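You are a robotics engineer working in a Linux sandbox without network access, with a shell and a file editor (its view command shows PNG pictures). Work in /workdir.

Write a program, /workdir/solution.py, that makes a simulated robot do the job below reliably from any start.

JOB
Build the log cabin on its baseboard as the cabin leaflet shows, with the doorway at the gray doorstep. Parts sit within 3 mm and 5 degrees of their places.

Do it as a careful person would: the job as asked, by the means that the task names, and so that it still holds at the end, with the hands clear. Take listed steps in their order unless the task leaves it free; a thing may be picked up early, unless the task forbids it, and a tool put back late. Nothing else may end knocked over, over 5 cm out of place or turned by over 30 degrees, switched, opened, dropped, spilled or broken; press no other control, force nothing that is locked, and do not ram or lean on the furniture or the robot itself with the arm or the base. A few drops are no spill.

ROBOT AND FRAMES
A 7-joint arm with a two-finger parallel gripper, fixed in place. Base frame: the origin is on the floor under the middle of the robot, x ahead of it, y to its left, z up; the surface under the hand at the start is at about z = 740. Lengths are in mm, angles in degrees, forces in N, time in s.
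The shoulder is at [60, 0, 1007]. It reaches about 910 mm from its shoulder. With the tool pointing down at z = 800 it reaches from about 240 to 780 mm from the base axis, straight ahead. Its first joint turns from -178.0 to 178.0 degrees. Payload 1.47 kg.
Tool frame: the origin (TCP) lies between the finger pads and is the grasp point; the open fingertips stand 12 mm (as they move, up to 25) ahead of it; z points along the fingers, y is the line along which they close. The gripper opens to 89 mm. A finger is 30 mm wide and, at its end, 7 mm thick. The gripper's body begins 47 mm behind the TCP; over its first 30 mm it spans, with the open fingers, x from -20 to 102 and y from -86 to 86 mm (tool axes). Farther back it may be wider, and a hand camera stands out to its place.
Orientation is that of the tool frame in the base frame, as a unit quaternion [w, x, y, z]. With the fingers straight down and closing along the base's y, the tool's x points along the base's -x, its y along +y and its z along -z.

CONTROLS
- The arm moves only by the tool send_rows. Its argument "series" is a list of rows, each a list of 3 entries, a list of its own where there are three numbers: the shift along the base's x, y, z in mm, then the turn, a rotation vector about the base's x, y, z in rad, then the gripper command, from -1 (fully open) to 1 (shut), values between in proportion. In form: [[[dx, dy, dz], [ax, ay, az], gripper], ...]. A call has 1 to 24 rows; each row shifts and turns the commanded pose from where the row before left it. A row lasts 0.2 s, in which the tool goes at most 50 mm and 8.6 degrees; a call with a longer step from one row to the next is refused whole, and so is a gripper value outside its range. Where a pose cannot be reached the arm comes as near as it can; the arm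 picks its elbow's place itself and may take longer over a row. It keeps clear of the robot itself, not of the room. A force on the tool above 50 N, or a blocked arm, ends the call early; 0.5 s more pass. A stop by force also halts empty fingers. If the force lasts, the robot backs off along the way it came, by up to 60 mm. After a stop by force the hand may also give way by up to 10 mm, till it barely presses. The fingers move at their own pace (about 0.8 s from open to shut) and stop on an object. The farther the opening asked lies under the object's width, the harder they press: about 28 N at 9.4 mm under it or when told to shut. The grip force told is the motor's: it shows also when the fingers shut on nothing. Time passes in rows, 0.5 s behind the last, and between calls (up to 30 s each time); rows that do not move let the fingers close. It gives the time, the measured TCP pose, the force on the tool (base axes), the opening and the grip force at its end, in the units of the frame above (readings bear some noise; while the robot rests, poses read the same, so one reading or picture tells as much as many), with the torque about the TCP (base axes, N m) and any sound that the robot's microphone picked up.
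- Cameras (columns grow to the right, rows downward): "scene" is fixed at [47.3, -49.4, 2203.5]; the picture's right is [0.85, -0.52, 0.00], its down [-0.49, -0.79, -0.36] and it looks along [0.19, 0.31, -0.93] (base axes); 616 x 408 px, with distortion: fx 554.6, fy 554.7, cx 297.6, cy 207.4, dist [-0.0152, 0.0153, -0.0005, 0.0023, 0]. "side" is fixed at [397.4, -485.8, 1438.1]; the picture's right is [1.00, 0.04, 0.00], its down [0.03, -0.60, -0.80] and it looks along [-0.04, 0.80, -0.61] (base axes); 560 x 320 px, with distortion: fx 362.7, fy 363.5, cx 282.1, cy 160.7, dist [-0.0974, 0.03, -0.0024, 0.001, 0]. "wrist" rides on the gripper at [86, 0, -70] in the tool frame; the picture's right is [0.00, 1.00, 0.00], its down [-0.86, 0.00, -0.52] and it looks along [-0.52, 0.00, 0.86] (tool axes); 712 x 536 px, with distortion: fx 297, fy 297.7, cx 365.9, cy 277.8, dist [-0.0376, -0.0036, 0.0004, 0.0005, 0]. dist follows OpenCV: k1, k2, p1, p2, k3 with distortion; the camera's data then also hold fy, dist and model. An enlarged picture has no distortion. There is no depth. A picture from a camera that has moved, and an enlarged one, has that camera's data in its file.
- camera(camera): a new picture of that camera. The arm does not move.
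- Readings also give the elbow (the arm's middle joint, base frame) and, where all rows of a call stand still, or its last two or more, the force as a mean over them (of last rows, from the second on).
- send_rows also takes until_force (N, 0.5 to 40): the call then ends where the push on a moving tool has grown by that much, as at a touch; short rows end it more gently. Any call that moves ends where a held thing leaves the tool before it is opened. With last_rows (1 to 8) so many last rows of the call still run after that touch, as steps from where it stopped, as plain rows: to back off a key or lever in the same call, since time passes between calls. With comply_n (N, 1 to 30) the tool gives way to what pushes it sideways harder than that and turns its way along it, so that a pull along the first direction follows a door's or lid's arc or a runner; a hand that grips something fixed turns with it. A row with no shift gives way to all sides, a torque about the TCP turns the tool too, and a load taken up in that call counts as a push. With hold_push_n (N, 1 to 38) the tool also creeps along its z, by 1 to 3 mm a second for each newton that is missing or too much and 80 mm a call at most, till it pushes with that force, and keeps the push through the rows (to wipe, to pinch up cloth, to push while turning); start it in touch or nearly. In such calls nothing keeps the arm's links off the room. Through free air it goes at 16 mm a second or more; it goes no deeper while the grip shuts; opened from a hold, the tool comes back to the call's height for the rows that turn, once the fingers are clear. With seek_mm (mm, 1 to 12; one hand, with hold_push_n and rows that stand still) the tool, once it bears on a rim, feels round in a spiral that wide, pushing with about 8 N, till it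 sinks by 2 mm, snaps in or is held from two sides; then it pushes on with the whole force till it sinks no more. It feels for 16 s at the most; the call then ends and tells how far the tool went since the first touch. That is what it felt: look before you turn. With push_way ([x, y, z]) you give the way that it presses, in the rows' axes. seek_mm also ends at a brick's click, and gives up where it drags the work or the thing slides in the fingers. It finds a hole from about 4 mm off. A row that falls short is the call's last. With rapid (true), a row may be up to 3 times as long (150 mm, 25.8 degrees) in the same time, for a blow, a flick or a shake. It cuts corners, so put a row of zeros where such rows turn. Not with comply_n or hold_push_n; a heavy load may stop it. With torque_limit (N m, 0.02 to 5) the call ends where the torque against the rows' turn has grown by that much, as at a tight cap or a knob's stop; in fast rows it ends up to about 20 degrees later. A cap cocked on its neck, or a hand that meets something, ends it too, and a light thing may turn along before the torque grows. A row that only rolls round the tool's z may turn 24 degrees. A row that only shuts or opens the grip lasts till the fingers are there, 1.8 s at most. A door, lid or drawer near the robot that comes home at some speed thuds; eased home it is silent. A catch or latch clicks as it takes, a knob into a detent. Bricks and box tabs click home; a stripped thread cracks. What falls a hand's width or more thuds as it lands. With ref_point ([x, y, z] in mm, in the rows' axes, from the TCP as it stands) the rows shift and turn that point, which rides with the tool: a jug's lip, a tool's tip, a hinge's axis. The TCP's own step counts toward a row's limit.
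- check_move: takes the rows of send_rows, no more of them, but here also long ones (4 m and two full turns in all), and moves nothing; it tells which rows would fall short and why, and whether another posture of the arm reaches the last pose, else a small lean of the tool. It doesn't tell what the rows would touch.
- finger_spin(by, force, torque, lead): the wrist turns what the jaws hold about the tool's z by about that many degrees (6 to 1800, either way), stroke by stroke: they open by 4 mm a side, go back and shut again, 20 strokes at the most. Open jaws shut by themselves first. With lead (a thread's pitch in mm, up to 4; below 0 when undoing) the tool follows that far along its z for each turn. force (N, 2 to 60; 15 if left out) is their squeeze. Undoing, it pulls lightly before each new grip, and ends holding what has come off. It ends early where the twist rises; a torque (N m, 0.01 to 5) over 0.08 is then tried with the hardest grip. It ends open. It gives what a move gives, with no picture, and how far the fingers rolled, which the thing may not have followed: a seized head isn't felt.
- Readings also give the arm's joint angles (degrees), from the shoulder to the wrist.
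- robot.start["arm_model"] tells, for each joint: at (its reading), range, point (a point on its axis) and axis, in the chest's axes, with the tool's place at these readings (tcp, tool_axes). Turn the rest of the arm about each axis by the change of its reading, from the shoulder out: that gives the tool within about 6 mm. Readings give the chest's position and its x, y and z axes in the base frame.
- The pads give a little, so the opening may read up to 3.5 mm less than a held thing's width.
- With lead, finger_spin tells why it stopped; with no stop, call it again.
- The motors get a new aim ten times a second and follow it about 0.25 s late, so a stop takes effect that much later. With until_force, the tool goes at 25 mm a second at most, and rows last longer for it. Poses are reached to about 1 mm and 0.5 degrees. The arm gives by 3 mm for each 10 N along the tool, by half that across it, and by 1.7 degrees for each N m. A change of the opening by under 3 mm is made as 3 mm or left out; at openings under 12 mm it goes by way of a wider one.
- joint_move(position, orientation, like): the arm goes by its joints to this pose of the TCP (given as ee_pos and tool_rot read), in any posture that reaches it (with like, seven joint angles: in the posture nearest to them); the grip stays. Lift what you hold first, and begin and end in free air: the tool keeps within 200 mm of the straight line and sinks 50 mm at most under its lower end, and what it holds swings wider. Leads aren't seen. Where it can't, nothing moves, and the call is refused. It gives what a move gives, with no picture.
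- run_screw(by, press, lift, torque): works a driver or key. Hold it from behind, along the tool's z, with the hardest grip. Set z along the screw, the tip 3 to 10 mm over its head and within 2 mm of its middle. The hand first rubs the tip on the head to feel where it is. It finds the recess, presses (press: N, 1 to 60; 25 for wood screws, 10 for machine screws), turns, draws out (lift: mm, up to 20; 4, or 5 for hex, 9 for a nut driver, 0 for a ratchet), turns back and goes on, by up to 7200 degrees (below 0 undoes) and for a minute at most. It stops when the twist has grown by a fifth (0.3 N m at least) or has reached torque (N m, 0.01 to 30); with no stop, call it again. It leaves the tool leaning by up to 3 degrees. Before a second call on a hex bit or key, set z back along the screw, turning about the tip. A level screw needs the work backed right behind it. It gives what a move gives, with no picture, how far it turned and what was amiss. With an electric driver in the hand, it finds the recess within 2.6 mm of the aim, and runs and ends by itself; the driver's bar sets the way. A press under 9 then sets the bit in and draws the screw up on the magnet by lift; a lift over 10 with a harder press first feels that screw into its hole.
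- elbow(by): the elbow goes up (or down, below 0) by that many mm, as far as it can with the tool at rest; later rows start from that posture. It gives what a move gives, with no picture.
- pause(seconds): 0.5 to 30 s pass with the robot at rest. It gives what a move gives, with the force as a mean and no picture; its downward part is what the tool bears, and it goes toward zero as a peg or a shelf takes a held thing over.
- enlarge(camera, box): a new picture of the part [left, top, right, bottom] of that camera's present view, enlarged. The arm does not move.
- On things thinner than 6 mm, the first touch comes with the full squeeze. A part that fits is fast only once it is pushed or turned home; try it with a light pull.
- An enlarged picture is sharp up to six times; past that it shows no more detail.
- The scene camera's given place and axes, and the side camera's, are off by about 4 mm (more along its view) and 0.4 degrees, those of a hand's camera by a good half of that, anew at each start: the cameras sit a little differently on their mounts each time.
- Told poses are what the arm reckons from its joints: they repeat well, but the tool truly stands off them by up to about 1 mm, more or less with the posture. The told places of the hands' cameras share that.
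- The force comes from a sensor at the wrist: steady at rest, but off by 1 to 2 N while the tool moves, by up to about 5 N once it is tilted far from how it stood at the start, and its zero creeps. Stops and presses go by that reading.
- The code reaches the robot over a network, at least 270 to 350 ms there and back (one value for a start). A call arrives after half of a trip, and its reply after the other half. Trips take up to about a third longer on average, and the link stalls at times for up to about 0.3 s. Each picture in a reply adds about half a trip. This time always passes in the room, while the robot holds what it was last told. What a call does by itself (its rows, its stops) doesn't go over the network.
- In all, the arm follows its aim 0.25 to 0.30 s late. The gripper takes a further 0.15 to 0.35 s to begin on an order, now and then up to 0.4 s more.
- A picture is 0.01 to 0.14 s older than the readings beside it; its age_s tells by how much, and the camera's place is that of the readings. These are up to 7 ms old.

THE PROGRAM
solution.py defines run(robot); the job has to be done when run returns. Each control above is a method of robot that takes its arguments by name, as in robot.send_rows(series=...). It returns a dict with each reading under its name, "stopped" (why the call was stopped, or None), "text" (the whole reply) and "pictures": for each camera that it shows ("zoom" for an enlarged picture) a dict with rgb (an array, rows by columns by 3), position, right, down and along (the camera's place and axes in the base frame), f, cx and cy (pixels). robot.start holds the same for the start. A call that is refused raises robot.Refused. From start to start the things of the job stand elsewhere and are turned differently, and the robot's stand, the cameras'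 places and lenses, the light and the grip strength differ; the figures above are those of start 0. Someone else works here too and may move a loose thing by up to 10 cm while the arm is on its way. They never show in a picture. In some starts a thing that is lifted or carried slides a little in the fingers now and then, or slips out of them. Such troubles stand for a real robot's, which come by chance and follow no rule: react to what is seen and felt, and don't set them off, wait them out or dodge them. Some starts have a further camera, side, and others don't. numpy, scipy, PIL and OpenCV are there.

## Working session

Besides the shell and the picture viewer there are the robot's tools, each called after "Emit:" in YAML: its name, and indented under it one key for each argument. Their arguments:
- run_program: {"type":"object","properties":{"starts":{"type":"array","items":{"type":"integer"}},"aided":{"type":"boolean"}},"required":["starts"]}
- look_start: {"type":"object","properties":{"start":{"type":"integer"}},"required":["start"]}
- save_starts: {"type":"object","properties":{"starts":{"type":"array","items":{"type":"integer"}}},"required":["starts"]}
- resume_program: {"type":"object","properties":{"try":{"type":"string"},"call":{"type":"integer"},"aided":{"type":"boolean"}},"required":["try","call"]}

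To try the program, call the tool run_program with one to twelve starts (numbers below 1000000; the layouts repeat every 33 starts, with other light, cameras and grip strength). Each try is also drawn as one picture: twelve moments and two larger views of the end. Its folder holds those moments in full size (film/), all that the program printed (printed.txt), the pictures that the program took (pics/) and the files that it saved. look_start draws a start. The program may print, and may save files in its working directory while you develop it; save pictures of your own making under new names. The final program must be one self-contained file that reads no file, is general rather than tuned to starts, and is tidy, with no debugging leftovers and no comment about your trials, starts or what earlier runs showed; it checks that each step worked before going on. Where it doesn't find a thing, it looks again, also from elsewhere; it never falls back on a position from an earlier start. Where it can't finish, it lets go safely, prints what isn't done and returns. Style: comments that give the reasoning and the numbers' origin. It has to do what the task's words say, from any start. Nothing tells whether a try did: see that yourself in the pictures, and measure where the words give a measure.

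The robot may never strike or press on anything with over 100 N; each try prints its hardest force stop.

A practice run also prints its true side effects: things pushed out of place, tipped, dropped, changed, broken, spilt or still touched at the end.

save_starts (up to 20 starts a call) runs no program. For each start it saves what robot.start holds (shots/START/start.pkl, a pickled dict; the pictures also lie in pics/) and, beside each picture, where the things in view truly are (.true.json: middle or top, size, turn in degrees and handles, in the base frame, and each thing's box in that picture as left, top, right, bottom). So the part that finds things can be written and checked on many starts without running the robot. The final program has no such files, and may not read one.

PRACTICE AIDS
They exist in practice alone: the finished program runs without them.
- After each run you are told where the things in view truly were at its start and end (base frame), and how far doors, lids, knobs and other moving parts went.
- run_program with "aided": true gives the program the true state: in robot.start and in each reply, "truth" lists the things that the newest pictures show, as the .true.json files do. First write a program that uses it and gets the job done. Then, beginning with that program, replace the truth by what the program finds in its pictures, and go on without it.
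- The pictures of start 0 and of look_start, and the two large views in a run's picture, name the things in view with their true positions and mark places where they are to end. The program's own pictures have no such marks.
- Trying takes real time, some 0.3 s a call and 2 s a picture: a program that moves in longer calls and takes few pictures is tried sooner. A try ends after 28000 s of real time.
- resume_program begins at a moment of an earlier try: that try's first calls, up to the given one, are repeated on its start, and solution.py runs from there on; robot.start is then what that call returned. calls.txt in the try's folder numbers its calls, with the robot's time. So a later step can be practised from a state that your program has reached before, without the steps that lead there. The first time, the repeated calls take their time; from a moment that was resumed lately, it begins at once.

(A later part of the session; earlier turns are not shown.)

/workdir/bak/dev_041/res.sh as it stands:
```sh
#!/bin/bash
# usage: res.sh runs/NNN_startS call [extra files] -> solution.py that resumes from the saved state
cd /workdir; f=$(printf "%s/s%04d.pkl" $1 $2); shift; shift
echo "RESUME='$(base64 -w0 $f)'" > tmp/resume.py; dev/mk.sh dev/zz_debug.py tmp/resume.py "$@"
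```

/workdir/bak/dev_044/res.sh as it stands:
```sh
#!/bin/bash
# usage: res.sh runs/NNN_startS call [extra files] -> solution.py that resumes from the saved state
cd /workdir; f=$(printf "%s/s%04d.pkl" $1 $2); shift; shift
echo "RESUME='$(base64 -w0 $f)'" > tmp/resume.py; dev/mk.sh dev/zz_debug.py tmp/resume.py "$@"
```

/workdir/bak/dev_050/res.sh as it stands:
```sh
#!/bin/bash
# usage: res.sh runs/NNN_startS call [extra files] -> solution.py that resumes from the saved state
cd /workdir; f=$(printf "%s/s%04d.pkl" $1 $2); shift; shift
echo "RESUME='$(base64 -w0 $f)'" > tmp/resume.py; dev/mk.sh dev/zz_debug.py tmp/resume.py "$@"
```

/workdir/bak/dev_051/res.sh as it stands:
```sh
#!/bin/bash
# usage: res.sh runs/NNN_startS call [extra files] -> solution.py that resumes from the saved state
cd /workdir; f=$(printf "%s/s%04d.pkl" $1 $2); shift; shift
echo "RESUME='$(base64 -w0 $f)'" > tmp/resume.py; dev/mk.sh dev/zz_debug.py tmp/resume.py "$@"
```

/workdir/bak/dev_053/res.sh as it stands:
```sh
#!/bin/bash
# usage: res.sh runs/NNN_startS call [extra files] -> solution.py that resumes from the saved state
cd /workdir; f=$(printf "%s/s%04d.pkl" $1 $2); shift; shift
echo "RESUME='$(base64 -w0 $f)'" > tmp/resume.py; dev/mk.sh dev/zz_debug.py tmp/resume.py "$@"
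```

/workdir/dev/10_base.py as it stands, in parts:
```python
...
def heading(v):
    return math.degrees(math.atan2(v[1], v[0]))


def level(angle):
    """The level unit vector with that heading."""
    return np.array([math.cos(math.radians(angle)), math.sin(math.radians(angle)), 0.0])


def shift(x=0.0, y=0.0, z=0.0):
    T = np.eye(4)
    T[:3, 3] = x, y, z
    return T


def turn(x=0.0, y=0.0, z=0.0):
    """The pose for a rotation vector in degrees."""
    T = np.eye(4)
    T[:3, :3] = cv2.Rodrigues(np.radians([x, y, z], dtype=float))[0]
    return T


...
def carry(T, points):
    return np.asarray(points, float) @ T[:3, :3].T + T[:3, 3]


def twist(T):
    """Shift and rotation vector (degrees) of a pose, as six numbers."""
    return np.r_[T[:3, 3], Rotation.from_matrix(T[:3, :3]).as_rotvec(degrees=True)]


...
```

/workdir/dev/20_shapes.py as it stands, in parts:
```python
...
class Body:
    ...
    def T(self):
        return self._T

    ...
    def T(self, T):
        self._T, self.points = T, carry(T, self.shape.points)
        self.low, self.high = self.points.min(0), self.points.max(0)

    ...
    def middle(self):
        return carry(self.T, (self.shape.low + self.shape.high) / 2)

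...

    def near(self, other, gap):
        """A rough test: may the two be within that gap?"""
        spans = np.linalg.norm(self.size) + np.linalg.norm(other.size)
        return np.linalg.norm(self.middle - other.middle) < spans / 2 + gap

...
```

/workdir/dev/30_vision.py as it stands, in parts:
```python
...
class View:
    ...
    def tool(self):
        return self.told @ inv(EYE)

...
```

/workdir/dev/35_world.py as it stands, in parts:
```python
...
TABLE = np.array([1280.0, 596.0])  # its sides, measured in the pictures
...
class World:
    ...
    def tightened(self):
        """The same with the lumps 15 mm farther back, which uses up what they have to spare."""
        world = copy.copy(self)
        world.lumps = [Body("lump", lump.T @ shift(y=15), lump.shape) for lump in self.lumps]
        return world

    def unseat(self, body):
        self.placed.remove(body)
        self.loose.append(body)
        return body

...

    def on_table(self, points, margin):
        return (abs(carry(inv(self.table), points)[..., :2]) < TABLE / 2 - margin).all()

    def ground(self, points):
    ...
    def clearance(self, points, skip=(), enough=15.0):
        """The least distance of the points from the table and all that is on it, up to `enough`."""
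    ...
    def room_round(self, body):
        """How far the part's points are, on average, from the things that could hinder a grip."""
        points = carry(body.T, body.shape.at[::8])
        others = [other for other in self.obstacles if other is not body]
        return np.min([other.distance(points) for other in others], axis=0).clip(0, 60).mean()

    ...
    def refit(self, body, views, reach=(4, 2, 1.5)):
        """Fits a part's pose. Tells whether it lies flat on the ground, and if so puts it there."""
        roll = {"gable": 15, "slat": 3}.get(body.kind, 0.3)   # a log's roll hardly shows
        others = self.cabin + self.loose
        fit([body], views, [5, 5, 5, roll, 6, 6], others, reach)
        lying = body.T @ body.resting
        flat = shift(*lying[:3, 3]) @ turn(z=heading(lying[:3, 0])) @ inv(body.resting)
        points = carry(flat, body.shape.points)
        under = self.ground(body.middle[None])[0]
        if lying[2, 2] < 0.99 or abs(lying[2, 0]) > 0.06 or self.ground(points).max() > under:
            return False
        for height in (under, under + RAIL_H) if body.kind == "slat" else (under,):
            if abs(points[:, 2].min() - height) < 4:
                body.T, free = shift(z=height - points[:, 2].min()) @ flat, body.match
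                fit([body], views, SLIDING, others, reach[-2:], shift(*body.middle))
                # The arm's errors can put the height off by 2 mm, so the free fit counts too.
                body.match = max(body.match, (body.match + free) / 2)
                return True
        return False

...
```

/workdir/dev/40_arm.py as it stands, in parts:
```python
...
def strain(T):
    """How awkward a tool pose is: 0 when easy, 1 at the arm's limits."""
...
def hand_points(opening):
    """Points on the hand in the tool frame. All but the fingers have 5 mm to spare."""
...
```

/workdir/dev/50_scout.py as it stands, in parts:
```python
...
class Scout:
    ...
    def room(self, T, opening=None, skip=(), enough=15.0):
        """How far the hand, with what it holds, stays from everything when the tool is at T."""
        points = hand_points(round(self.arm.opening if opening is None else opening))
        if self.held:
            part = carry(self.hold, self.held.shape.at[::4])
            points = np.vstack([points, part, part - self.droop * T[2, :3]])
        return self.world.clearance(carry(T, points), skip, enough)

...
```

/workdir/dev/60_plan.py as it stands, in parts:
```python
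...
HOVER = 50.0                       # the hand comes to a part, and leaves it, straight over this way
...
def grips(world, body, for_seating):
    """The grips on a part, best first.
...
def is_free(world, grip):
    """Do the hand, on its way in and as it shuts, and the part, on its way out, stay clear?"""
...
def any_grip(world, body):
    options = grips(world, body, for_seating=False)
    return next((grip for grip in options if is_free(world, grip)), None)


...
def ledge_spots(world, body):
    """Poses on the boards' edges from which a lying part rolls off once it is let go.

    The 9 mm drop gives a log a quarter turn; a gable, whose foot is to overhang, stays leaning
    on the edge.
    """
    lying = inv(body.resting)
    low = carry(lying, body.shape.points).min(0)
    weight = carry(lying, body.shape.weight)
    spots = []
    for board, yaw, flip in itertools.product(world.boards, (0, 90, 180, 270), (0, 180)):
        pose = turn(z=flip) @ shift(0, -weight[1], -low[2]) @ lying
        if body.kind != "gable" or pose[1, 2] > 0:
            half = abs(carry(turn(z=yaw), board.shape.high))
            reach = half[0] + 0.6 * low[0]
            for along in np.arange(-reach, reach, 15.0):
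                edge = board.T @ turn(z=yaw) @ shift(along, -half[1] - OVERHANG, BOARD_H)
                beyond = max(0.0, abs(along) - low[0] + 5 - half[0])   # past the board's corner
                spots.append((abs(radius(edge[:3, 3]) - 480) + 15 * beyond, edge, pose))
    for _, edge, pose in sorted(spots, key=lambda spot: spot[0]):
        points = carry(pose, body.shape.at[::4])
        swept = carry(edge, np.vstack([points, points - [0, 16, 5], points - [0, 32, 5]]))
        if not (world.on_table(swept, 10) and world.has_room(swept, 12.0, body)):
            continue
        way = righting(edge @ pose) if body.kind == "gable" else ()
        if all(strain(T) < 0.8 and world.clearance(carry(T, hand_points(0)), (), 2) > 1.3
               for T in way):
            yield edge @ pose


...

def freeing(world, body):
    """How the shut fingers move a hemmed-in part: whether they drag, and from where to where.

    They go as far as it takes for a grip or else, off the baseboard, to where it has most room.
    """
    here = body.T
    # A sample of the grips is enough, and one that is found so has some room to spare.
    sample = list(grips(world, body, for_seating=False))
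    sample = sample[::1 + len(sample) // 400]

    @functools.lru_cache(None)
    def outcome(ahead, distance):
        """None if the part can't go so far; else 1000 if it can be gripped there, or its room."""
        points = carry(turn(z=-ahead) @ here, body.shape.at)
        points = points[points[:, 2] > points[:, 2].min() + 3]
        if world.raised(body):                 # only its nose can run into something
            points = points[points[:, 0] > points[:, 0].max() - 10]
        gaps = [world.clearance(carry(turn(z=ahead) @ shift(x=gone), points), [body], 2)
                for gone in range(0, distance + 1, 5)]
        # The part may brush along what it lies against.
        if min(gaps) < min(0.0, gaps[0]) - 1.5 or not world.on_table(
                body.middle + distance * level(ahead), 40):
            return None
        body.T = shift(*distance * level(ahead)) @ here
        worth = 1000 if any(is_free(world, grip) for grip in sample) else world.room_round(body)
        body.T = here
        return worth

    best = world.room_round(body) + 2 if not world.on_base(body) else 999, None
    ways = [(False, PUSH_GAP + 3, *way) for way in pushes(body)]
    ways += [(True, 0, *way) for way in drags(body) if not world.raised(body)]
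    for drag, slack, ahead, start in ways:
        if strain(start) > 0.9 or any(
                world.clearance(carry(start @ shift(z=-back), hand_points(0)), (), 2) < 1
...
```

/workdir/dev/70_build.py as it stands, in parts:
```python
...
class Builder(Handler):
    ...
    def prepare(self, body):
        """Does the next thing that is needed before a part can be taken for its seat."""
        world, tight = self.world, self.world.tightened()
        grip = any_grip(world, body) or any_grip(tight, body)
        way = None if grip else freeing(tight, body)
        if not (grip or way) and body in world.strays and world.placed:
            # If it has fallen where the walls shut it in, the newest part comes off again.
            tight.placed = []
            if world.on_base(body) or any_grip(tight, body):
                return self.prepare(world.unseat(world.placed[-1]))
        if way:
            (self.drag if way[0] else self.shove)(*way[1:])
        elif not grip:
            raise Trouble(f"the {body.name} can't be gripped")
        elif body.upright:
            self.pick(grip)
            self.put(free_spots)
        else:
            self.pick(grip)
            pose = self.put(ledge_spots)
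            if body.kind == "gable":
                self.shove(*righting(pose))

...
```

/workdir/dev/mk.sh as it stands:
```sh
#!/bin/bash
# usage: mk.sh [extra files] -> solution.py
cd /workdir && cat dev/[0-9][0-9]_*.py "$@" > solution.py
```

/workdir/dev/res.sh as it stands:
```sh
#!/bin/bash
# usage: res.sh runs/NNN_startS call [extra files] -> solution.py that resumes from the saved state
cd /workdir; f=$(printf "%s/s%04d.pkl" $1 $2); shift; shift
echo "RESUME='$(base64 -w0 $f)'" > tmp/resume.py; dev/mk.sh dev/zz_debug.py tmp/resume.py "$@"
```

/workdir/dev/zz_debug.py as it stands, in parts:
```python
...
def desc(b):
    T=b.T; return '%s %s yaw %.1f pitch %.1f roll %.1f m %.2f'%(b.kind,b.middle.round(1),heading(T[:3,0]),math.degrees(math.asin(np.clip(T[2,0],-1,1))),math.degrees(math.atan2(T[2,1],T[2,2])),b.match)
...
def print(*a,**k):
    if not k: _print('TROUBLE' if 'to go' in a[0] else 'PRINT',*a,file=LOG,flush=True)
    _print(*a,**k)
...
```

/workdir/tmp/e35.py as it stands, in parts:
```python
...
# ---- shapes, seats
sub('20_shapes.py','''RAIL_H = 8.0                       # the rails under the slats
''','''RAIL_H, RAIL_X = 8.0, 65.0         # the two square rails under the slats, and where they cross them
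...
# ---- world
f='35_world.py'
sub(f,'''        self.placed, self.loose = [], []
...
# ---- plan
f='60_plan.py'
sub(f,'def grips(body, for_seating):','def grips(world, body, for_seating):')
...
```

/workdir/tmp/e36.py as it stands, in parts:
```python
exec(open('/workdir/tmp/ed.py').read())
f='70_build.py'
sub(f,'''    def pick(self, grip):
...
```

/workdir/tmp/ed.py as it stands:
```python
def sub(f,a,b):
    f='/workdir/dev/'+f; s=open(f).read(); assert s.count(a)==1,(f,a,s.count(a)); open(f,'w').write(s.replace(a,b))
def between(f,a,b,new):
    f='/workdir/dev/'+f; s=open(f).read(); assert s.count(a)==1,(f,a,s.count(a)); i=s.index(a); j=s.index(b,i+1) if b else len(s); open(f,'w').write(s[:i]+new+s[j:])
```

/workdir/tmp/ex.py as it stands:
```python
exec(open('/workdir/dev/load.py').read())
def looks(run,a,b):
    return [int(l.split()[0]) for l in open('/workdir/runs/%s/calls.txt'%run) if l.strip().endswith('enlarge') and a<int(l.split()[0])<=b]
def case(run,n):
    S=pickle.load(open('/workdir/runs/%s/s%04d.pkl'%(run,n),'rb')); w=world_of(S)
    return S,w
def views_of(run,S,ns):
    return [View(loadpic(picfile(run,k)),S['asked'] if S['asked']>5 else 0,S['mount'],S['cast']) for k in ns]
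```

View /workdir/tmp/a.png

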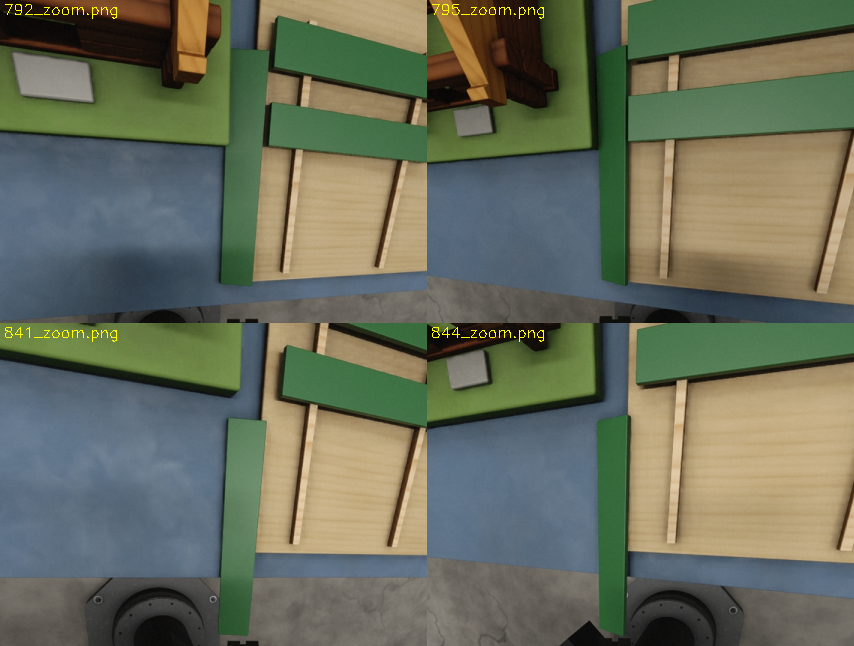

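```bash
cd /workdir; cat > tmp/t1.py <<'E'
exec(open('/workdir/tmp/ex.py').read())
import collections
for n in (729,744,760,776,836):
    S,w=case('053_start118',n)
    b=min([x for x in w.loose if x.kind=='slat'],key=lambda x:x.middle[2])
    print(n,desc(b), 'table z',w.table[2,3], 'low',b.low[2])
    why=collections.Counter(); best=[]
    for g in grips(w,b,False):
        hand=hand_points(round(g.opening))
        way=[g.T@shift(z=-k) for k in (0,12,28,HOVER)]
        a=min(w.clearance(carry(T,hand),(),2) for T in way)
        c=w.clearance(carry(g.T,hand_points(round(g.width))),[b],2)
        d=min(w.clearance(carry(T@inv(g.tool),b.shape.at[::4]),[b],2) for T in way[1:])
        s=max(strain(way[0]),strain(way[-1]))
        why[(a>=1.3,c>=1.3,d>0,s<0.95)]+=1
        best.append((min(a,c),a,c,d,s,g.opening,np.round(twist(g.tool@turn(x=180)),1)))
    print(why)
    for x in sorted(best,key=lambda x:-x[0])[:4]: print('  ',x)
E
python3 tmp/t1.py; sed -n 1,180p dev/40_arm.py
```

```text
729 slat [355.7 318.7 749.5] yaw 45.7 pitch -0.2 roll -21.0 m 0.00 table z 740.1501071792467 low 740.5913693835013
Counter({(np.False_, np.False_, np.False_, np.False_): 540, (np.False_, np.False_, np.False_, True): 474})
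   (np.float64(0.1461804713210313), np.float64(0.1461804713210313), np.float64(0.7694662625386854), np.float64(-3.218064617080074), np.float64(0.1280503898998133), np.float64(38.6), array([-74.3,   0. ,  27.1,  -0. , -15. ,  -0. ]))
   (np.float64(0.1461326966600609), np.float64(0.1461326966600609), np.float64(0.7539612693526578), np.float64(-3.4215084397973143), np.float64(1.2140760501883856), np.float64(38.6), array([-92.,  -0.,  24.,  -0.,  -0., 180.]))
   (np.float64(0.13054521531353203), np.float64(0.13054521531353203), np.float64(0.7545985044820327), np.float64(-3.315624633212039), np.float64(1.1611929246530703), np.float64(38.6), array([-85.7,  -0. ,  27.1,  23.5,  -0. , 178.5]))
   (np.float64(0.1134178813018707), np.float64(0.1134178813018707), np.float64(0.7367036725195248), np.float64(-3.218064617080074), np.float64(1.2662883164642111), np.float64(38.6), array([-63.3,  -0. ,  27.1, -23.5,  -0. , 178.5]))
744 slat [355.8 318.5 749.6] yaw 45.5 pitch 0.1 roll -21.5 m 0.00 table z 740.1501071792467 low 740.7094584822925
Counter({(np.False_, np.False_, np.False_, np.False_): 540, (np.False_, np.False_, np.False_, True): 474})
   (np.float64(-0.2835727112018276), np.float64(-0.2835727112018276), np.float64(0.3533657160490975), np.float64(-3.2906656384851516), np.float64(1.2227687959151787), np.float64(38.60000000000001), array([  6.,  -0.,  24.,  -0.,  -0., 180.]))
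   (np.float64(-0.2908757595481575), np.float64(-0.2908757595481575), np.float64(0.3460626677027676), np.float64(-3.2906656384851516), np.float64(1.2218495596917014), np.float64(38.60000000000001), array([ -2.,  -0.,  24.,  -0.,  -0., 180.]))
   (np.float64(-0.29544016476461366), np.float64(-0.29544016476461366), np.float64(0.34149826248631143), np.float64(-3.2906656384851516), np.float64(1.2212576092632452), np.float64(38.60000000000001), array([ -7.,  -0.,  24.,  -0.,  -0., 180.]))
   (np.float64(-0.30000456998106984), np.float64(-0.30000456998106984), np.float64(0.33693385726985525), np.float64(-3.2906656384851516), np.float64(1.2206516835973802), np.float64(38.60000000000001), array([-12.,  -0.,  24.,  -0.,  -0., 180.]))
760 slat [335.4 305.1 751.9] yaw 45.2 pitch 0.3 roll 151.0 m 0.00 table z 740.1501071792467 low 740.8052643719845
Counter({(np.False_, np.False_, np.False_, np.False_): 531, (np.False_, np.False_, np.False_, True): 483})
   (np.float64(-0.9538971149227109), np.float64(-0.9538971149227109), np.float64(-0.8272130469935064), np.float64(-5.800957479276747), np.float64(1.1982257314757052), np.float64(38.60000000000001), array([  33.,   -0.,  -24.,    0., -180.,   -0.]))
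   (np.float64(-0.9673747035424185), np.float64(-0.9673747035424185), np.float64(0.06531505394275428), np.float64(-5.709798195001255), np.float64(1.2645106832038828), np.float64(38.60000000000001), array([  26.7,   -0. ,  -27.1,    0. , -165. ,   -0. ]))
   (np.float64(-1.0226882300540865), np.float64(-1.0226882300540865), np.float64(0.05420843489150684), np.float64(-5.2288663665947155), np.float64(0.026980913906592203), np.float64(38.6), array([ 17.7,  -0. , -28.2, 173.9,   0. , -46.6]))
   (np.float64(-1.0296303598516943), np.float64(-1.0296303598516943), np.float64(0.0015671442423581539), np.float64(-5.496131864845793), np.float64(1.117742080711852), np.float64(38.60000000000001), array([ -0.7,   0. , -27.1,  -0. , 165. ,   0. ]))
776 slat [313.2 282.6 748.6] yaw 45.3 pitch 0.2 roll 162.8 m 0.00 table z 740.1501071792467 low 740.590793064783
Counter({(np.False_, np.False_, np.False_, np.False_): 552, (np.False_, np.False_, np.False_, True): 462})
   (np.float64(0.7381712510160696), np.float64(0.7381712510160696), np.float64(1.152160218616018), np.float64(-5.590996892953413), np.float64(1.209836156153178), np.float64(38.60000000000001), array([  50.,    0.,  -24.,    0., -180.,   -0.]))
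   (np.float64(0.7222900065761451), np.float64(0.7222900065761451), np.float64(1.152891631758962), np.float64(-5.570056235583067), np.float64(1.2482806228013177), np.float64(38.60000000000001), array([  43.7,   -0. ,  -27.1,    0. , -165. ,   -0. ]))
   (np.float64(0.6990278224603799), np.float64(0.6990278224603799), np.float64(1.1775096463076125), np.float64(-4.516052544648446), np.float64(0.24129086102374206), np.float64(38.6), array([ 44.7,  -0. , -28.2, 173.9,   0. , -46.6]))
   (np.float64(0.6837018426956547), np.float64(0.6837018426956547), np.float64(1.0976908102956031), np.float64(-5.590996892953413), np.float64(1.207267704362603), np.float64(38.60000000000001), array([  33.,   -0.,  -24.,    0., -180.,   -0.]))
836 slat [290.6 260.  748.7] yaw -134.4 pitch -0.5 roll 15.9 m 0.00 table z 740.1501071792467 low 740.5792576634207
Counter({(np.False_, np.False_, np.True_, np.False_): 447, (np.False_, np.False_, np.True_, True): 336, (np.False_, np.True_, np.True_, np.False_): 105, (np.False_, np.True_, np.True_, True): 73, (np.True_, np.True_, np.True_, np.False_): 30, (np.True_, np.True_, np.True_, True): 23})
   (np.float64(1.8914537047839985), np.float64(1.8914537047839985), np.float64(2.0), np.float64(2.0), np.float64(0.24278894360051054), np.float64(38.6), array([-79.7,  -0. ,  28.2,  46.6,  -0. , 173.9]))
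   (np.float64(1.755230335309875), np.float64(1.755230335309875), np.float64(2.0), np.float64(2.0), np.float64(1.211472685578166), np.float64(38.6), array([-68.,   0.,  24.,  -0.,   0.,   0.]))
   (np.float64(1.740998585854527), np.float64(1.740998585854527), np.float64(2.0), np.float64(2.0), np.float64(1.2467407277688174), np.float64(38.6), array([-61.7,   0. ,  27.1,  -0. ,  15. ,   0. ]))
   (np.float64(1.6954670223934727), np.float64(1.6954670223934727), np.float64(2.0), np.float64(2.0), np.float64(1.1664953243031184), np.float64(38.6), array([-39.3,   0. ,  27.1,  -0. , -15. ,  -0. ]))
# ---------------------------------------------------------------- the arm

SHOULDER = np.array([60.0, 0.0, 1007.0])
FULL_OPEN = 89.0
SHORT = "the arm fell short"


def upright_hand(yaw):
    """The tool's axes with the fingers straight down and the camera toward `yaw`."""
    return turn(z=yaw) @ turn(x=180)


def bearing(point):
    return heading(point - SHOULDER)


def radius(point):
    return float(np.hypot(*(point - SHOULDER)[:2]))


def stance(T, wrist=None):
    """A tool pose as x, y, z, yaw and lean (a level rotation vector), to be blended linearly.

    The yaw is unwrapped as the last joint needs it, whose zero has the camera
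    pointing away from the robot. That joint's reading settles the doubtful half turn.
    """
    axis = np.cross(-UP, T[:3, 2])
    lean = unit(axis) * angle_between(-UP, T[:3, 2])
    ahead = bearing(T[:3, 3]) - (0.0 if wrist is None else wrist)
    yaw = ahead + wrap(heading((turn(*-lean) @ T)[:3, 0]) - ahead)
    return np.r_[T[:3, 3], yaw, lean[:2]]


def posed(s):
    return shift(*s[:3]) @ turn(s[4], s[5]) @ upright_hand(s[3])


def strain(T):
    """How awkward a tool pose is: 0 when easy, 1 at the arm's limits."""
    # The link lengths are those of the arm's model: the wrist lies 247 mm behind the TCP and
    # 76 mm to the robot's side, and the stretched arm takes it 649 mm from the shoulder.
    way = T[:3, 2]
    out = T[:3, 3] - 247.0 * way - SHOULDER
    span = np.linalg.norm(out - 76.0 * unit(out - way * (out @ way)))
    wrist = abs(stance(T)[3] - bearing(T[:3, 3]))
    nearest = min(radius(T[:3, 3]), radius(SHOULDER + out))
    # Swung 107 degrees to the left, the elbow has to dodge the robot's mast. That is done for a
    # part that lies there, but not for a mere look or to set a part down.
    mast = min(0.9, (heading(out) - 85.0) / 19.0)
    # In turn: the arm stretched, the arm folded, the hand by the robot, the last joint at its end.
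    return max(0.0, (span - 590.0) / 52.0, (250.0 - span) / 110.0, (250.0 - nearest) / 100.0,
               (wrist - 110.0) / 55.0, mast)


def shell(x0, x1, y0, y1, z0, z1, step):
    """Points on the faces of a box."""
    lines = [np.linspace(a, b, math.ceil(abs(b - a) / step) + 1)
             for a, b in ((x0, x1), (y0, y1), (z0, z1))]
    points = np.stack(np.meshgrid(*lines), -1).reshape(-1, 3)
    return points[((points == [x0, y0, z0]) | (points == [x1, y1, z1])).any(1)]


@functools.lru_cache(None)
def hand_points(opening):
    """Points on the hand in the tool frame. All but the fingers have 5 mm to spare."""
    tip, half = tip_ahead(opening), opening / 2
    # A finger is 7 mm thick at its end and 32 mm at its joint, 60 mm farther back.
    fingers = [(x, side * (half + share * (7 + 0.42 * back)), tip - back)
               for x in (-15, -7.5, 0, 7.5, 15) for side in (-1, 1) for share in (0, 0.5, 1)
               for back in (0, 2.5, 5, 8, 12, 16, 21, 28, 36, 44)]
    return np.vstack([fingers,
                      shell(-25, 25, -half - 46, half + 46, -90, tip - 50, 12),     # linkage
                      shell(-43, 43, -62, 62, -150, -77, 16),                       # housing
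                      shell(60, 107, -28, 28, -150, -50, 14),                       # camera
                      shell(-67, 55, -55, 55, -310, -95, 28)])                      # wrist


class Arm:
    """Moves the tool along straight, eased legs and keeps the newest readings."""

    def __init__(self, robot):
        self.robot, self.readings = robot, robot.start
        self.asked = FULL_OPEN
        # The pose readings are biased against the told place of the hand's camera.
        # Everything is measured by that camera, so its pictures set the bias.
        self.bias = np.zeros(6)
        # Rows add up on the commanded pose, which the tool misses by some 0.3 mm at random.
        self.aim = self.pose
        self.agree_with(View(robot.start["pictures"]["wrist"]), 1.0)

    @property
    def pose(self):
        w, x, y, z = self.readings["tool_rot"]
        axes = turn(*self.bias[3:])[:3, :3] @ Rotation.from_quat([x, y, z, w]).as_matrix()
        return frame(axes, self.readings["ee_pos"] + self.bias[:3])

    @property
    def opening(self):
        return self.readings["opening"]

    @property
    def stance(self):
        return stance(self.aim, self.readings["joint angles"][6])

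    def agree_with(self, view, share=0.15):
        before = self.pose
        self.bias += share * np.r_[(view.tool - before)[:3, 3], twist(view.tool @ inv(before))[3:]]
        self.aim = self.pose @ inv(before) @ self.aim

    def _rows(self, poses):
        grip = float(np.clip(1 - 2 * self.asked / FULL_OPEN, -1, 1))
        return [[(b[:3, 3] - a[:3, 3]).tolist(),
                 Rotation.from_matrix(b[:3, :3] @ a[:3, :3].T).as_rotvec().tolist(), grip]
                for a, b in zip([self.aim] + poses, poses)]

    def send(self, poses, **options):
        """Goes through the poses, one for each row. Returns why it was stopped, or None."""
        for first in range(0, len(poses), 24):
            batch = poses[first:first + 24]
            self.readings = self.robot.send_rows(series=self._rows(batch), **options)
            self.aim = batch[-1]
            if self.readings["stopped"] or "out of reach" in self.readings["text"]:
                self.aim = self.pose
                return self.readings["stopped"] or SHORT
        for _ in range(4):
            if np.linalg.norm((self.pose - self.aim)[:3, 3]) < 4:
                return None
            self.readings = self.robot.pause(seconds=0.5)      # the arm lags on fast swings
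        self.aim = self.pose
        return SHORT

    def path(self, goals, step=48.0, swing=8.0):
        """Poses for rows of at most `step` mm and `swing` degrees, slower near each goal."""
        poses, a = [], self.stance
        for goal in goals:
            b = stance(goal)
            rows = max(np.linalg.norm((b - a)[:3]) / step,
                       np.linalg.norm((b - a)[3:]) * 1.05 / swing)
            count = math.ceil(rows + 1.2) if rows > 0.3 else 1
            pace = np.minimum(1.0, np.minimum(np.arange(count), np.arange(count)[::-1]) * 0.6 + 0.4)
            poses += [posed(a + (b - a) * share) for share in pace.cumsum() / pace.sum()]
            a = b
        return poses

    def move(self, *goals, step=48.0, swing=8.0, **options):
        return self.send(self.path(goals, step, swing), **options)

    def settle(self, share=0.2):
        """Waits in free air till the tool is at rest, and learns where rows really lead."""
        for _ in range(5):
            before = self.pose
            self.readings = self.robot.pause(seconds=0.5)
            if np.linalg.norm(twist(inv(before) @ self.pose)) < 0.6:
                break
        self.aim = blend(self.aim, self.pose, share)

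    @property
    def winding(self):
        """Rows let joints 1 and 3 drift against each other, till one of them comes to its end."""
        return abs(self.readings["joint angles"][2])

    def raise_elbow(self):
        if self.winding > 35:
            self.readings = self.robot.elbow(by=200)
            self.aim = blend(self.aim, self.pose, 0.5)

    def unwind(self, T):
        """Goes by the joints to a pose in free air, in a posture like that of the start."""
        ahead = bearing(T[:3, 3])
        x, y, z, w = Rotation.from_matrix(T[:3, :3]).as_quat()
        self.readings = self.robot.joint_move(
            position=T[:3, 3].tolist(), orientation=[w, x, y, z],
            like=[ahead, 0.0, 0.0, 100.0, 0.0, 80.0, ahead - stance(T)[3]])
        self.aim = self.pose

    def grip(self, opening):
        self.asked = opening
        self.send([self.aim])
```

```bash
cd /workdir; cat > tmp/e1.py <<'E'
exec(open('/workdir/tmp/ed.py').read())
sub('20_shapes.py','''    def near(self, other, gap):''','''    def laid_on(self, height):
        """The pose in which it would lie here as now, but flat on ground of that height."""
        lying = self.T @ self.resting
        under = carry(inv(self.resting), self.shape.points)[:, 2].min()
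        return (shift(*lying[:2, 3], height - under) @ turn(z=heading(lying[:3, 0]))
                @ inv(self.resting))

    def near(self, other, gap):''')
sub('35_world.py','''        flat = shift(*lying[:3, 3]) @ turn(z=heading(lying[:3, 0])) @ inv(body.resting)
        points = carry(flat, body.shape.points)
        under = self.ground(body.middle[None])[0]
''','''        under = self.ground(body.middle[None])[0]
        points = carry(body.laid_on(under), body.shape.points)
''')
sub('35_world.py','''            if abs(points[:, 2].min() - height) < 4:
                body.T, free = shift(z=height - points[:, 2].min()) @ flat, body.match
''','''            if abs(body.laid_on(height) - body.T)[2, 3] < 4:
                body.T, free = body.laid_on(height), body.match
''')
sub('60_plan.py','''def freeing(world, body):
    """How the shut fingers move a hemmed-in part: whether they drag, and from where to where.

    They go as far as it takes for a grip or else, off the baseboard, to where it has most room.
    """''','''def freeing(world, body, gain=2.0):
    """How the shut fingers move a hemmed-in part: whether they drag, and from where to where.

    They go as far as it takes for a grip or else, off the baseboard, to where it has most room,
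    provided that this is `gain` mm more than it has now.
    """''')
sub('60_plan.py','''        body.T = shift(*distance * level(ahead)) @ here
        worth = 1000 if any(is_free(world, grip) for grip in sample) else world.room_round(body)
        body.T = here
        return worth

    best = world.room_round(body) + 2 if''','''        body.T = shift(*distance * level(ahead)) @ here
        poses, ground, worth = [body.T], world.ground(body.points), world.room_round(body)
        if leaning and np.ptp(ground) == 0:    # it may have dropped off what propped it up
            poses.append(body.laid_on(ground[0]))
        if any(is_free(world, grip) for body.T in poses for grip in sample):
            worth = 1000
        body.T = here
        return worth

    best = world.room_round(body) + gain if''')
sub('60_plan.py','''    here = body.T
    # A sample''','''    here, leaning = body.T, (body.T @ body.resting)[2, 2] < 0.99
    # A sample''')
sub('70_build.py','''                return self.prepare(world.unseat(world.placed[-1]))
        if way:''','''                return self.prepare(world.unseat(world.placed[-1]))
        if not (grip or way):
            way = freeing(world.tightened(), body, gain=-10.0)     # any change is worth a try
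        if way:''')
E
python3 tmp/e1.py; dev/mk.sh dev/zz_debug.py; cat > tmp/t2.py <<'E'
exec(open('/workdir/tmp/ex.py').read())
import time
for n in (729,744,760,776,836,896,959):
    S,w=case('053_start118',n)
    b=min([x for x in w.loose if x.kind=='slat'],key=lambda x:x.middle[2])
    t=time.time(); g=any_grip(w,b); f=freeing(w.tightened(),b)
    print(n,desc(b),g is not None, f and (f[0],f[1][:3,3].round(1),f[2][:3,3].round(1), (f[2]-f[1])[:3,3].round()), round(time.time()-t,1), [ (x.T[:2,3].round(1), round(heading(x.T[:3,0]),1)) for x in w.boards])
E
python3 tmp/t2.py
```

```text
729 slat [355.7 318.7 749.5] yaw 45.7 pitch -0.2 roll -21.0 m 0.00 False (False, array([443.3, 402.3, 773.9]), array([381.1, 338.6, 773.9]), array([-62., -64.,   0.])) 3.6 [(array([ 89.6, 689.3]), -45.0), (array([507.5, 256.6]), -44.3)]
744 slat [355.8 318.5 749.6] yaw 45.5 pitch 0.1 roll -21.5 m 0.00 False (False, array([443.7, 401.8, 774.2]), array([381.3, 338.4, 774.2]), array([-62., -63.,   0.])) 2.0 [(array([ 89.6, 689.3]), -45.0), (array([514.2, 249.7]), -44.3)]
760 slat [335.4 305.1 751.9] yaw 45.2 pitch 0.3 roll 151.0 m 0.00 False (False, array([426.6, 385.2, 775.3]), array([378. , 336.2, 775.3]), array([-49., -49.,   0.])) 8.0 [(array([ 89.6, 689.3]), -45.0), (array([507.7, 256.1]), -44.3)]
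776 slat [313.2 282.6 748.6] yaw 45.3 pitch 0.2 roll 162.8 m 0.00 False (True, array([313.2, 282.6, 784.9]), array([290. , 263.5, 784.9]), array([-23., -19.,   0.])) 9.7 [(array([ 89.6, 689.3]), -45.0), (array([507.8, 256.1]), -44.3)]
836 slat [290.6 260.  748.7] yaw -134.4 pitch -0.5 roll 15.9 m 0.00 True (False, array([211.4, 179.3, 775.3]), array([224.7, 192.9, 775.3]), array([13., 14.,  0.])) 0.6 [(array([ 89.7, 689.4]), -45.0), (array([507.5, 256.3]), -44.2)]
896 slat [291.8 260.4 749. ] yaw -134.5 pitch 0.1 roll 17.5 m 0.00 False (True, array([291.8, 260.4, 785.2]), array([293.4, 270.3, 785.2]), array([ 2., 10.,  0.])) 2.6 [(array([ 89.7, 689.1]), -45.0), (array([507.5, 256. ]), -44.2)]
959 slat [291. 260. 749.] yaw -134.6 pitch 0.0 roll -162.6 m 0.00 False (True, array([291. , 260. , 785.1]), array([292.6, 269.9, 785.1]), array([ 2., 10.,  0.])) 2.5 [(array([ 89.6, 689.1]), -45.0), (array([507.2, 256.3]), -44.2)]
```

```bash
cd /workdir; grep -n "on_table" dev/[0-9]*.py; cat > tmp/e1.py <<'E'
exec(open('/workdir/tmp/ed.py').read())
sub('35_world.py','''    def on_table(self, points, margin):
        return (abs(carry(inv(self.table), points)[..., :2]) < TABLE / 2 - margin).all()
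''','''    def inset(self, points):
        """How far the points stay within the table's edges."""
        return (TABLE / 2 - abs(carry(inv(self.table), points)[..., :2])).min()
''')
sub('60_plan.py','''world.on_table(swept, 10) and''','''world.inset(swept) > 10 and''')
sub('60_plan.py','''        # The part may brush along what it lies against.
        if min(gaps) < min(0.0, gaps[0]) - 1.5 or not world.on_table(
                body.middle + distance * level(ahead), 40):
            return None
''','''        # The part may brush along what it lies against, and along the table's edge.
        insets = [world.inset(body.middle + gone * level(ahead)) for gone in (0, distance)]
        if min(gaps) < min(0.0, gaps[0]) - 1.5 or insets[1] < min(40.0, insets[0] - 1):
            return None
''')
E
python3 tmp/e1.py;  grep -n "on_table" dev/[0-9]*.py; dev/mk.sh dev/zz_debug.py; python3 tmp/t2.py; cat dev/50_scout.py
```

```text
dev/35_world.py:310:    def on_table(self, points, margin):
dev/60_plan.py:163:        if not (world.on_table(swept, 10) and world.has_room(swept, 12.0, body)):
dev/60_plan.py:254:        if min(gaps) < min(0.0, gaps[0]) - 1.5 or not world.on_table(
729 slat [355.7 318.7 749.5] yaw 45.7 pitch -0.2 roll -21.0 m 0.00 False (False, array([443.3, 402.3, 773.9]), array([381.1, 338.6, 773.9]), array([-62., -64.,   0.])) 3.5 [(array([ 89.6, 689.3]), -45.0), (array([507.5, 256.6]), -44.3)]
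744 slat [355.8 318.5 749.6] yaw 45.5 pitch 0.1 roll -21.5 m 0.00 False (False, array([443.7, 401.8, 774.2]), array([381.3, 338.4, 774.2]), array([-62., -63.,   0.])) 2.0 [(array([ 89.6, 689.3]), -45.0), (array([514.2, 249.7]), -44.3)]
760 slat [335.4 305.1 751.9] yaw 45.2 pitch 0.3 roll 151.0 m 0.00 False (False, array([426.6, 385.2, 775.3]), array([378. , 336.2, 775.3]), array([-49., -49.,   0.])) 8.2 [(array([ 89.6, 689.3]), -45.0), (array([507.7, 256.1]), -44.3)]
776 slat [313.2 282.6 748.6] yaw 45.3 pitch 0.2 roll 162.8 m 0.00 False (True, array([313.2, 282.6, 784.9]), array([290. , 263.5, 784.9]), array([-23., -19.,   0.])) 10.3 [(array([ 89.6, 689.3]), -45.0), (array([507.8, 256.1]), -44.3)]
836 slat [290.6 260.  748.7] yaw -134.4 pitch -0.5 roll 15.9 m 0.00 True (False, array([269.5, 280.7, 767.8]), array([283.1, 267.4, 767.8]), array([ 14., -13.,   0.])) 0.5 [(array([ 89.7, 689.4]), -45.0), (array([507.5, 256.3]), -44.2)]
896 slat [291.8 260.4 749. ] yaw -134.5 pitch 0.1 roll 17.5 m 0.00 False (False, array([312.8, 239.8, 776.1]), array([299.2, 253.1, 776.1]), array([-14.,  13.,   0.])) 1.3 [(array([ 89.7, 689.1]), -45.0), (array([507.5, 256. ]), -44.2)]
959 slat [291. 260. 749.] yaw -134.6 pitch 0.0 roll -162.6 m 0.00 False (False, array([311.9, 239.4, 776.4]), array([298.4, 252.7, 776.4]), array([-14.,  13.,   0.])) 1.4 [(array([ 89.6, 689.1]), -45.0), (array([507.2, 256.3]), -44.2)]
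# ---------------------------------------------------------------- getting about and looking

SIGHT = unit([-0.19, 0.0, 0.98])   # the middle of what the hand's camera sees past the fingers
HIGH = 1040.0                      # with the tool this high, nothing on the table is in the way


class Trouble(Exception):
    """A step didn't work out. The message says how."""


def aimed(target, distance, yaw, sight):
    """The tool pose from which the hand's camera sees the target along that sight line."""
    T = upright_hand(yaw)
    now = T[:3, :3] @ SIGHT
    T = turn(*unit(np.cross(now, sight)) * angle_between(now, sight)) @ T
    return shift(*target - distance * sight - carry(T, EYE[:3, 3])) @ T


def vantages(target, distance, yaw, sight):
    """Reachable tool poses for seeing the target, from the wished one to ever less alike."""
    changes = itertools.product((0, -30, 30, -60, 60), range(0, 61, 10), range(0, 360, 30),
                                (0, 50, 100, 170, 250))
    for swing, tilt, way, more in sorted(changes, key=lambda c: abs(c[0]) / 3 + c[1] + c[3] / 5):
        line = turn(*tilt * level(way))[:3, :3] @ sight
        if line[2] < -0.55 and (tilt or not way):
            T = aimed(target, distance + more, yaw + swing, line)
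            if strain(T) < 0.85:
                yield T


def eased(T):
    """The pose, drawn in toward the robot or out from it as far as the arm's reach asks."""
    way = level(bearing(T[:3, 3]))
    poses = [shift(*gap * way) @ T for gap in sorted(range(-200, 201, 20), key=abs)]
    return min(poses, key=lambda pose: round(max(0.8, strain(pose)), 2))


class Scout:
    """Moves the hand about the table without touching anything, and keeps the map of it."""

    def __init__(self, robot):
        self.robot, self.arm = robot, Arm(robot)
        self.lens = View(robot.start["pictures"]["wrist"])
        self.mount, self.cast = np.eye(4), np.zeros(2)
        self.world, self.mapped = None, False
        self.surveys = 0
        self.held, self.hold = None, None      # the part in the hand, and its pose in the tool's
        self.droop = 0.0                       # how much lower than that it may have come to hang

    def room(self, T, opening=None, skip=(), enough=15.0):
        """How far the hand, with what it holds, stays from everything when the tool is at T."""
        points = hand_points(round(self.arm.opening if opening is None else opening))
        if self.held:
            part = carry(self.hold, self.held.shape.at[::4])
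            points = np.vstack([points, part, part - self.droop * T[2, :3]])
        return self.world.clearance(carry(T, points), skip, enough)

    def way_to(self, goal):
        """The lowest free way to the goal: up, across (or in a bow round the robot) and down."""
        start = self.arm.aim
        if self.world is None:
            return shift(z=max(0.0, HIGH - start[2, 3])) @ start, goal
        wished = min(self.room(start), self.room(goal)) - 2
        ease = max(0.97, strain(start), strain(goal)) + 0.02
        middle = posed((self.arm.stance + stance(goal)) / 2)
        wide = shift(*(450 - radius(middle[:3, 3])) * level(bearing(middle[:3, 3]))) @ middle
        ways = [[goal]]
        for height in np.arange(min(start[2, 3], goal[2, 3]), HIGH + 100, 25.0):
            a, b, c, d = (eased(shift(z=max(0.0, height - T[2, 3])) @ T)
                          for T in (start, middle, wide, goal))
            ways += [[a, d, goal], [a, b, d, goal], [a, c, d, goal]]
        for margin, way in itertools.product((wished, min(wished, 2.5)), ways):
            poses = self.arm.path(way, step=15.0, swing=6.0)
            if all(strain(T) < ease for T in poses) and all(self.room(T) > margin for T in poses):
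                return way
        raise Trouble("there is no free way for the hand")

    def travel(self, goal):
        """Goes there in free air. Where its joints must swing far, the arm needs a second go."""
        arm = self.arm
        for attempt, pace in enumerate((1.0, 0.6, 0.6, 0.4, 0.4)):
            stop = arm.move(*self.way_to(goal), step=48.0 * pace, swing=8.0 * pace)
            if stop not in (None, SHORT):
                break
            arm.raise_elbow()
            if not stop and (arm.winding < 70 or attempt > 1):
                return
            if arm.winding >= 70 or attempt == 2:
                self.straighten()
        raise Trouble(stop)

    def straighten(self):
        """Resets the arm's posture. A move by the joints may sink by 50 mm, so the hand goes up."""
        arm = self.arm
        ahead = min(bearing(arm.aim[:3, 3]), 85.0)
        rest = shift(*SHOULDER[:2], HIGH + 40) @ turn(z=ahead) @ shift(x=530) @ upright_hand(0)
        stop = arm.move(*self.way_to(rest))
        if stop not in (None, SHORT):
            raise Trouble(stop)
        if arm.pose[2, 3] > HIGH - 80:
            # If the joints find no way, nothing moves, and the present posture has to do.
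            with contextlib.suppress(self.robot.Refused):
                arm.unwind(rest)

    def go(self, *goals, **options):
        stop = self.arm.move(*goals, **options)
        if stop:
            raise Trouble(stop)

    def shot(self, points):
        """An enlarged picture of the points and their surroundings from where the hand is."""
        self.arm.settle()
        self.lens.T = self.arm.pose @ EYE
        pixels = self.lens.project(points)[0]
        # Outside these bounds the picture shows only the hand or is blurred by the lens.
        low = np.clip(pixels.min(0), [60, 0], [560, 280])
        high = np.clip(pixels.max(0), low + 100, [660, 380])
        picture = self.robot.enlarge(camera="wrist", box=[int(c) for c in (*low, *high)])
        view = View(picture["pictures"]["zoom"], self.arm.opening, self.mount, self.cast)
        self.arm.agree_with(view)
        return view

    def look(self, target, span, distance, yaw, sight):
        """A picture of all within `span` of the target, from as near the wished place as may be."""
        for T in vantages(target, distance, yaw, sight):
            if self.room(T, enough=25.0) >= 25.0 if self.world else T[2, 3] >= HIGH:
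                self.travel(T)
                return self.shot(target + [span * level(angle) for angle in range(0, 360, 30)])
        raise Trouble("there is no place to look from")

    def look_across(self, body, swing=0.0):
        """Two pictures of a part, 20 degrees to either side of it, which gives its height."""
        across = 0.36 * level(heading(body.T[:3, 0]) + 90 + swing)
        across *= np.sign(across @ (body.middle - self.arm.pose[:3, 3]) + 1e-6)
        length = body.size[0]
        return [self.look(body.middle, length / 2 + 45, 170 + 0.6 * length,
                          bearing(body.middle), unit(side * across - UP)) for side in (1, -1)]

    def find_table(self):
        """Finds the table with the fixed camera; if that fails, the hand's camera looks round."""
        scene = View(self.robot.camera(camera="scene")["pictures"]["scene"])
        scene.cast = colour_cast([scene])
        table, views = find_table([scene]), []
        here = self.arm.pose[:3, 3]
        for swing, tilt in itertools.product((-100, -50, 0, 50, 100), (20, 55)):
            if table is None:
                yaw = bearing(here) + swing
                self.travel(eased(shift(*here[:2], HIGH + 100) @ turn(*tilt * level(yaw - 90))
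                                  @ upright_hand(yaw)))
                self.arm.settle()
                picture = self.robot.camera(camera="wrist")["pictures"]["wrist"]
                views.append(View(picture, FULL_OPEN))
        if views:
            table = find_table(self.balance(views))
        if table is None:
            raise Trouble("the table isn't to be seen")
        return table

    def balance(self, views):
        self.cast = colour_cast(views)
        for view in views:
            view.cast = self.cast
        return views

    def survey(self, table):
        """Pictures of the table's front part in two rows, which overlap by half.

        Each new survey looks from other places than the last.
        """
        sight = unit(0.2 * min(self.surveys, 1) * level(137.0 * self.surveys) - UP)
        self.surveys += 1
        side = np.sign(carry(inv(table), self.arm.pose[:3, 3])[0] + 1e-6)
        spots = [(side * way * u, depth - TABLE[1] / 2, 10.0)
                 for way, depth in ((1, 110), (-1, 300)) for u in (460, 230, 0, -230, -460)]
        return [self.look(spot, 270.0, 400.0, heading(table[:3, 1]), sight)
                for spot in carry(table, spots)]

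    def look_round(self):
        """Pictures of the cabin from above and from four sides, each time from other ones."""
        middle = carry(self.world.base.T, [0, 0, 40])
        ahead, swing = heading(self.world.table[:3, 1]), 34.0 * self.surveys % 90 - 45
        self.surveys += 1
        sights = [unit(slant * level(ahead + swing + way) - UP)
                  for slant, way in ((0.5, 90), (0.5, 0), (0.5, -90), (0.4, 180), (0, 0))]
        return [self.look(middle, 170.0, 290.0, ahead, sight) for sight in sights]

    def map_table(self):
        """Makes the map, and calibrates the hand's camera on the baseboard."""
        self.world, self.mount = None, np.eye(4)
        table = self.find_table()
        views = self.balance(self.survey(table))
        table = next(T for T in (find_table(views), table) if T is not None)
        base = find_base(views, table)
        if base is None:
            raise Trouble("the baseboard isn't to be seen")
        self.world = World(views, table, base)
        self.world.discover(views)
        # Seen from all round, the baseboard tells how the camera sits on the hand,
        # except for how high; a touch between the sills supplies that.
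        ahead = heading(table[:3, 1])
        for swing, tilt, way in ((0, 25, 180), (0, 20, 0), (75, 22, 150), (75, 12, -90),
                                 (-75, 12, 90), (-75, 22, 210)):
            sight = -unit(UP + math.tan(math.radians(tilt)) * level(ahead + way))
            views.append(self.look(base.T[:3, 3], 170.0, 270.0, ahead + swing, sight))
        fit([base], views, [4, 4, 4, 0.1, 0.1, 1], self.world.loose)
        base.T = shift(z=self.feel(base.T) - base.T[2, 3]) @ base.T
        self.mount = fit([base], views, [4, 4, 0.2, 0.1, 0.1, 1], self.world.loose, (4, 2, 1.5),
                         mount_slack=[3, 3, 3, 0.4, 0.4, 0.4])
        if base.match < 0.6:
            raise Trouble("the pictures of the baseboard don't agree")
        self.world = World(views, table, base)
        self.world.discover(views)
        self.world.infer_rails()
        self.mapped = True

    def feel(self, spot):
        """The height at which the shut fingers touch down on a spot of the baseboard."""
        self.arm.grip(0.0)
        T = min((spot @ shift(z=tip_ahead(0)) @ upright_hand(yaw) for yaw in (0, 180)), key=strain)
        self.travel(shift(z=40) @ T)
        self.go(shift(z=14) @ T)
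        touched = self.arm.move(shift(z=-10) @ T, step=2.0, until_force=3.5)
        height = self.arm.pose[2, 3] - tip_ahead(0)
        self.go(shift(z=50) @ T)
        if not touched or abs(height - TABLE_Z - BASE_H) > 4:
            raise Trouble("the fingers didn't meet the baseboard")
        return height

    def examine(self, body, again=False):
        """Looks at a loose part closely and tells anew what lies there."""
        world, seen, middle = self.world, body.T, body.middle
        views = self.look_across(body, again * 45.0 * (-1) ** self.surveys)
        fallen = world.on_base(body) or world.raised(body)
        world.loose.remove(body)
        if fallen and world.confirm(body, views):
            return body
        found = [new for new in world.revise(views, middle) if new.kind == body.kind]
        for new in found:
            if np.linalg.norm(new.middle - middle) < 25:
                return new
        if not (found or fallen) and world.confirm(body, views):       # it may lean on another
            return body
        if again:
            raise Trouble(f"the {body.name} isn't where it was seen")
        # Either it has moved, and gets a look of its own there, or it shows badly from here.
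        if not found:
            body.T = seen
            world.loose.append(body)
        return self.examine(found[0] if found else body, again=True)

    def take_stock(self):
        """Surveys the table anew, and searches for the parts that are then still missing."""
        world = self.world
        views = self.survey(world.table)
        world.start_afresh(views)
        for first in (True, False):
            if not (world.missing or first and world.surplus):
                return
            views += self.look_round()
            # Of a kind that there are too many of, some may be pieces of the missing part.
            world.loose = [body for body in world.loose if body.kind not in world.surplus
                           or body.match > 0.6 and not (world.on_base(body) or world.raised(body))]
            for kind in list(world.missing.elements()):
                world.search(views, kind)
            world.discover(views)
```

```bash
cd /workdir; grep -n -E "^(79[0-9]|80[0-9]|81[0-9]) " runs/053_start122/calls.txt; awk '/^78[0-9] fetch/{f=1} f' runs/053_start122/log.txt | head -50 | cut -c1-260; dev/res.sh runs/053_start118 729
```

```text
790:790 1418.3 s send_rows
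791:791 1420.0 s send_rows
792:792 1421.7 s send_rows
793:793 1427.5 s send_rows
794:794 1429.5 s send_rows
795:795 1430.8 s pause
796:796 1431.2 s enlarge
797:797 1433.3 s send_rows
798:798 1435.4 s send_rows
799:799 1438.9 s send_rows
800:800 1440.0 s send_rows
801:801 1441.5 s send_rows
802:802 1443.0 s send_rows
803:803 1446.2 s send_rows
804:804 1447.6 s pause
805:805 1447.9 s enlarge
806:806 1450.2 s send_rows
807:807 1451.6 s pause
808:808 1452.0 s enlarge
809:809 1453.9 s pause
810:810 1455.0 s send_rows
811:811 1456.4 s pause
812:812 1456.8 s enlarge
813:813 1459.1 s send_rows
814:814 1460.5 s pause
815:815 1461.8 s pause
816:816 1462.2 s enlarge
817:817 1465.2 s send_rows
818:818 1466.6 s pause
819:819 1466.9 s enlarge
```

Emit:
resume_program:
  try: "runs/053_start118"
  call: 729

```text
start 118: the program ran to its end; ended at 1703 s after 249 calls; force stops 0; side effects: none; picture: runs/054_start118/film.png
truly, at the start (base frame, mm): cabin baseboard middle [330.0, 495.0, 755.0], turned -43.0 degrees; end wall log middle [-59.0, 646.0, 759.0], turned -45.0 degrees; end wall log middle [45.0, 542.0, 759.0], turned -45.0 degrees; doorway log middle [187.0, 612.0, 759.0], turned -168.0 degrees; doorway log middle [247.0, 693.0, 759.0], turned 45.0 degrees; long wall log middle [60.0, 718.0, 759.0], turned -45.0 degrees; end wall log middle [-97.0, 730.0, 750.0], turned 44.0 degrees; end wall log middle [76.0, 574.0, 759.0], turned -45.0 degrees; doorway log middle [526.0, 82.0, 759.0], turned 26.0 degrees; doorway log middle [601.0, 128.0, 756.0], turned 160.0 degrees; long wall log middle [92.0, 750.0, 759.0], turned -45.0 degrees; end wall log middle [5.0, 709.0, 759.0], turned -45.0 degrees; end wall log middle [108.0, 606.0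, 759.0], turned -45.0 degrees; long wall log middle [124.0, 781.0, 759.0], turned -45.0 degrees; long wall log middle [156.0, 813.0, 759.0], turned -45.0 degrees; cabin gable middle [537.0, 360.0, 775.0], turned -44.0 degrees
truly, at the end (base frame, mm): cabin baseboard middle [330.0, 495.0, 755.0], turned -43.0 degrees; end wall log middle [391.0, 449.0, 790.0], turned -133.0 degrees; end wall log middle [280.0, 552.0, 771.0], turned -132.0 degrees; doorway log middle [268.0, 511.0, 800.0], turned -42.0 degrees; doorway log middle [351.0, 434.0, 800.0], turned 137.0 degrees; long wall log middle [361.0, 528.0, 780.0], turned 137.0 degrees; end wall log middle [391.0, 449.0, 809.0], turned 47.0 degrees; end wall log middle [391.0, 450.0, 771.0], turned -133.0 degrees; doorway log middle [268.0, 512.0, 780.0], turned -43.0 degrees; doorway log middle [352.0, 434.0, 780.0], turned 138.0 degrees; long wall log middle [361.0, 529.0, 800.0], turned 137.0 degrees; end wall log middle [279.0, 552.0, 809.0], turned -133.0 degrees; end wall log middle [279.0, 552.0, 790.0], turned -133.0 degrees; long wall log middle [361.0, 528.0, 819.0], turned 137.0 degrees; long wall log middle [309.0, 473.0, 819.0], turned -43.0 degrees; cabin gable middle [280.0, 552.0, 845.0], turned 47.0 degrees
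```

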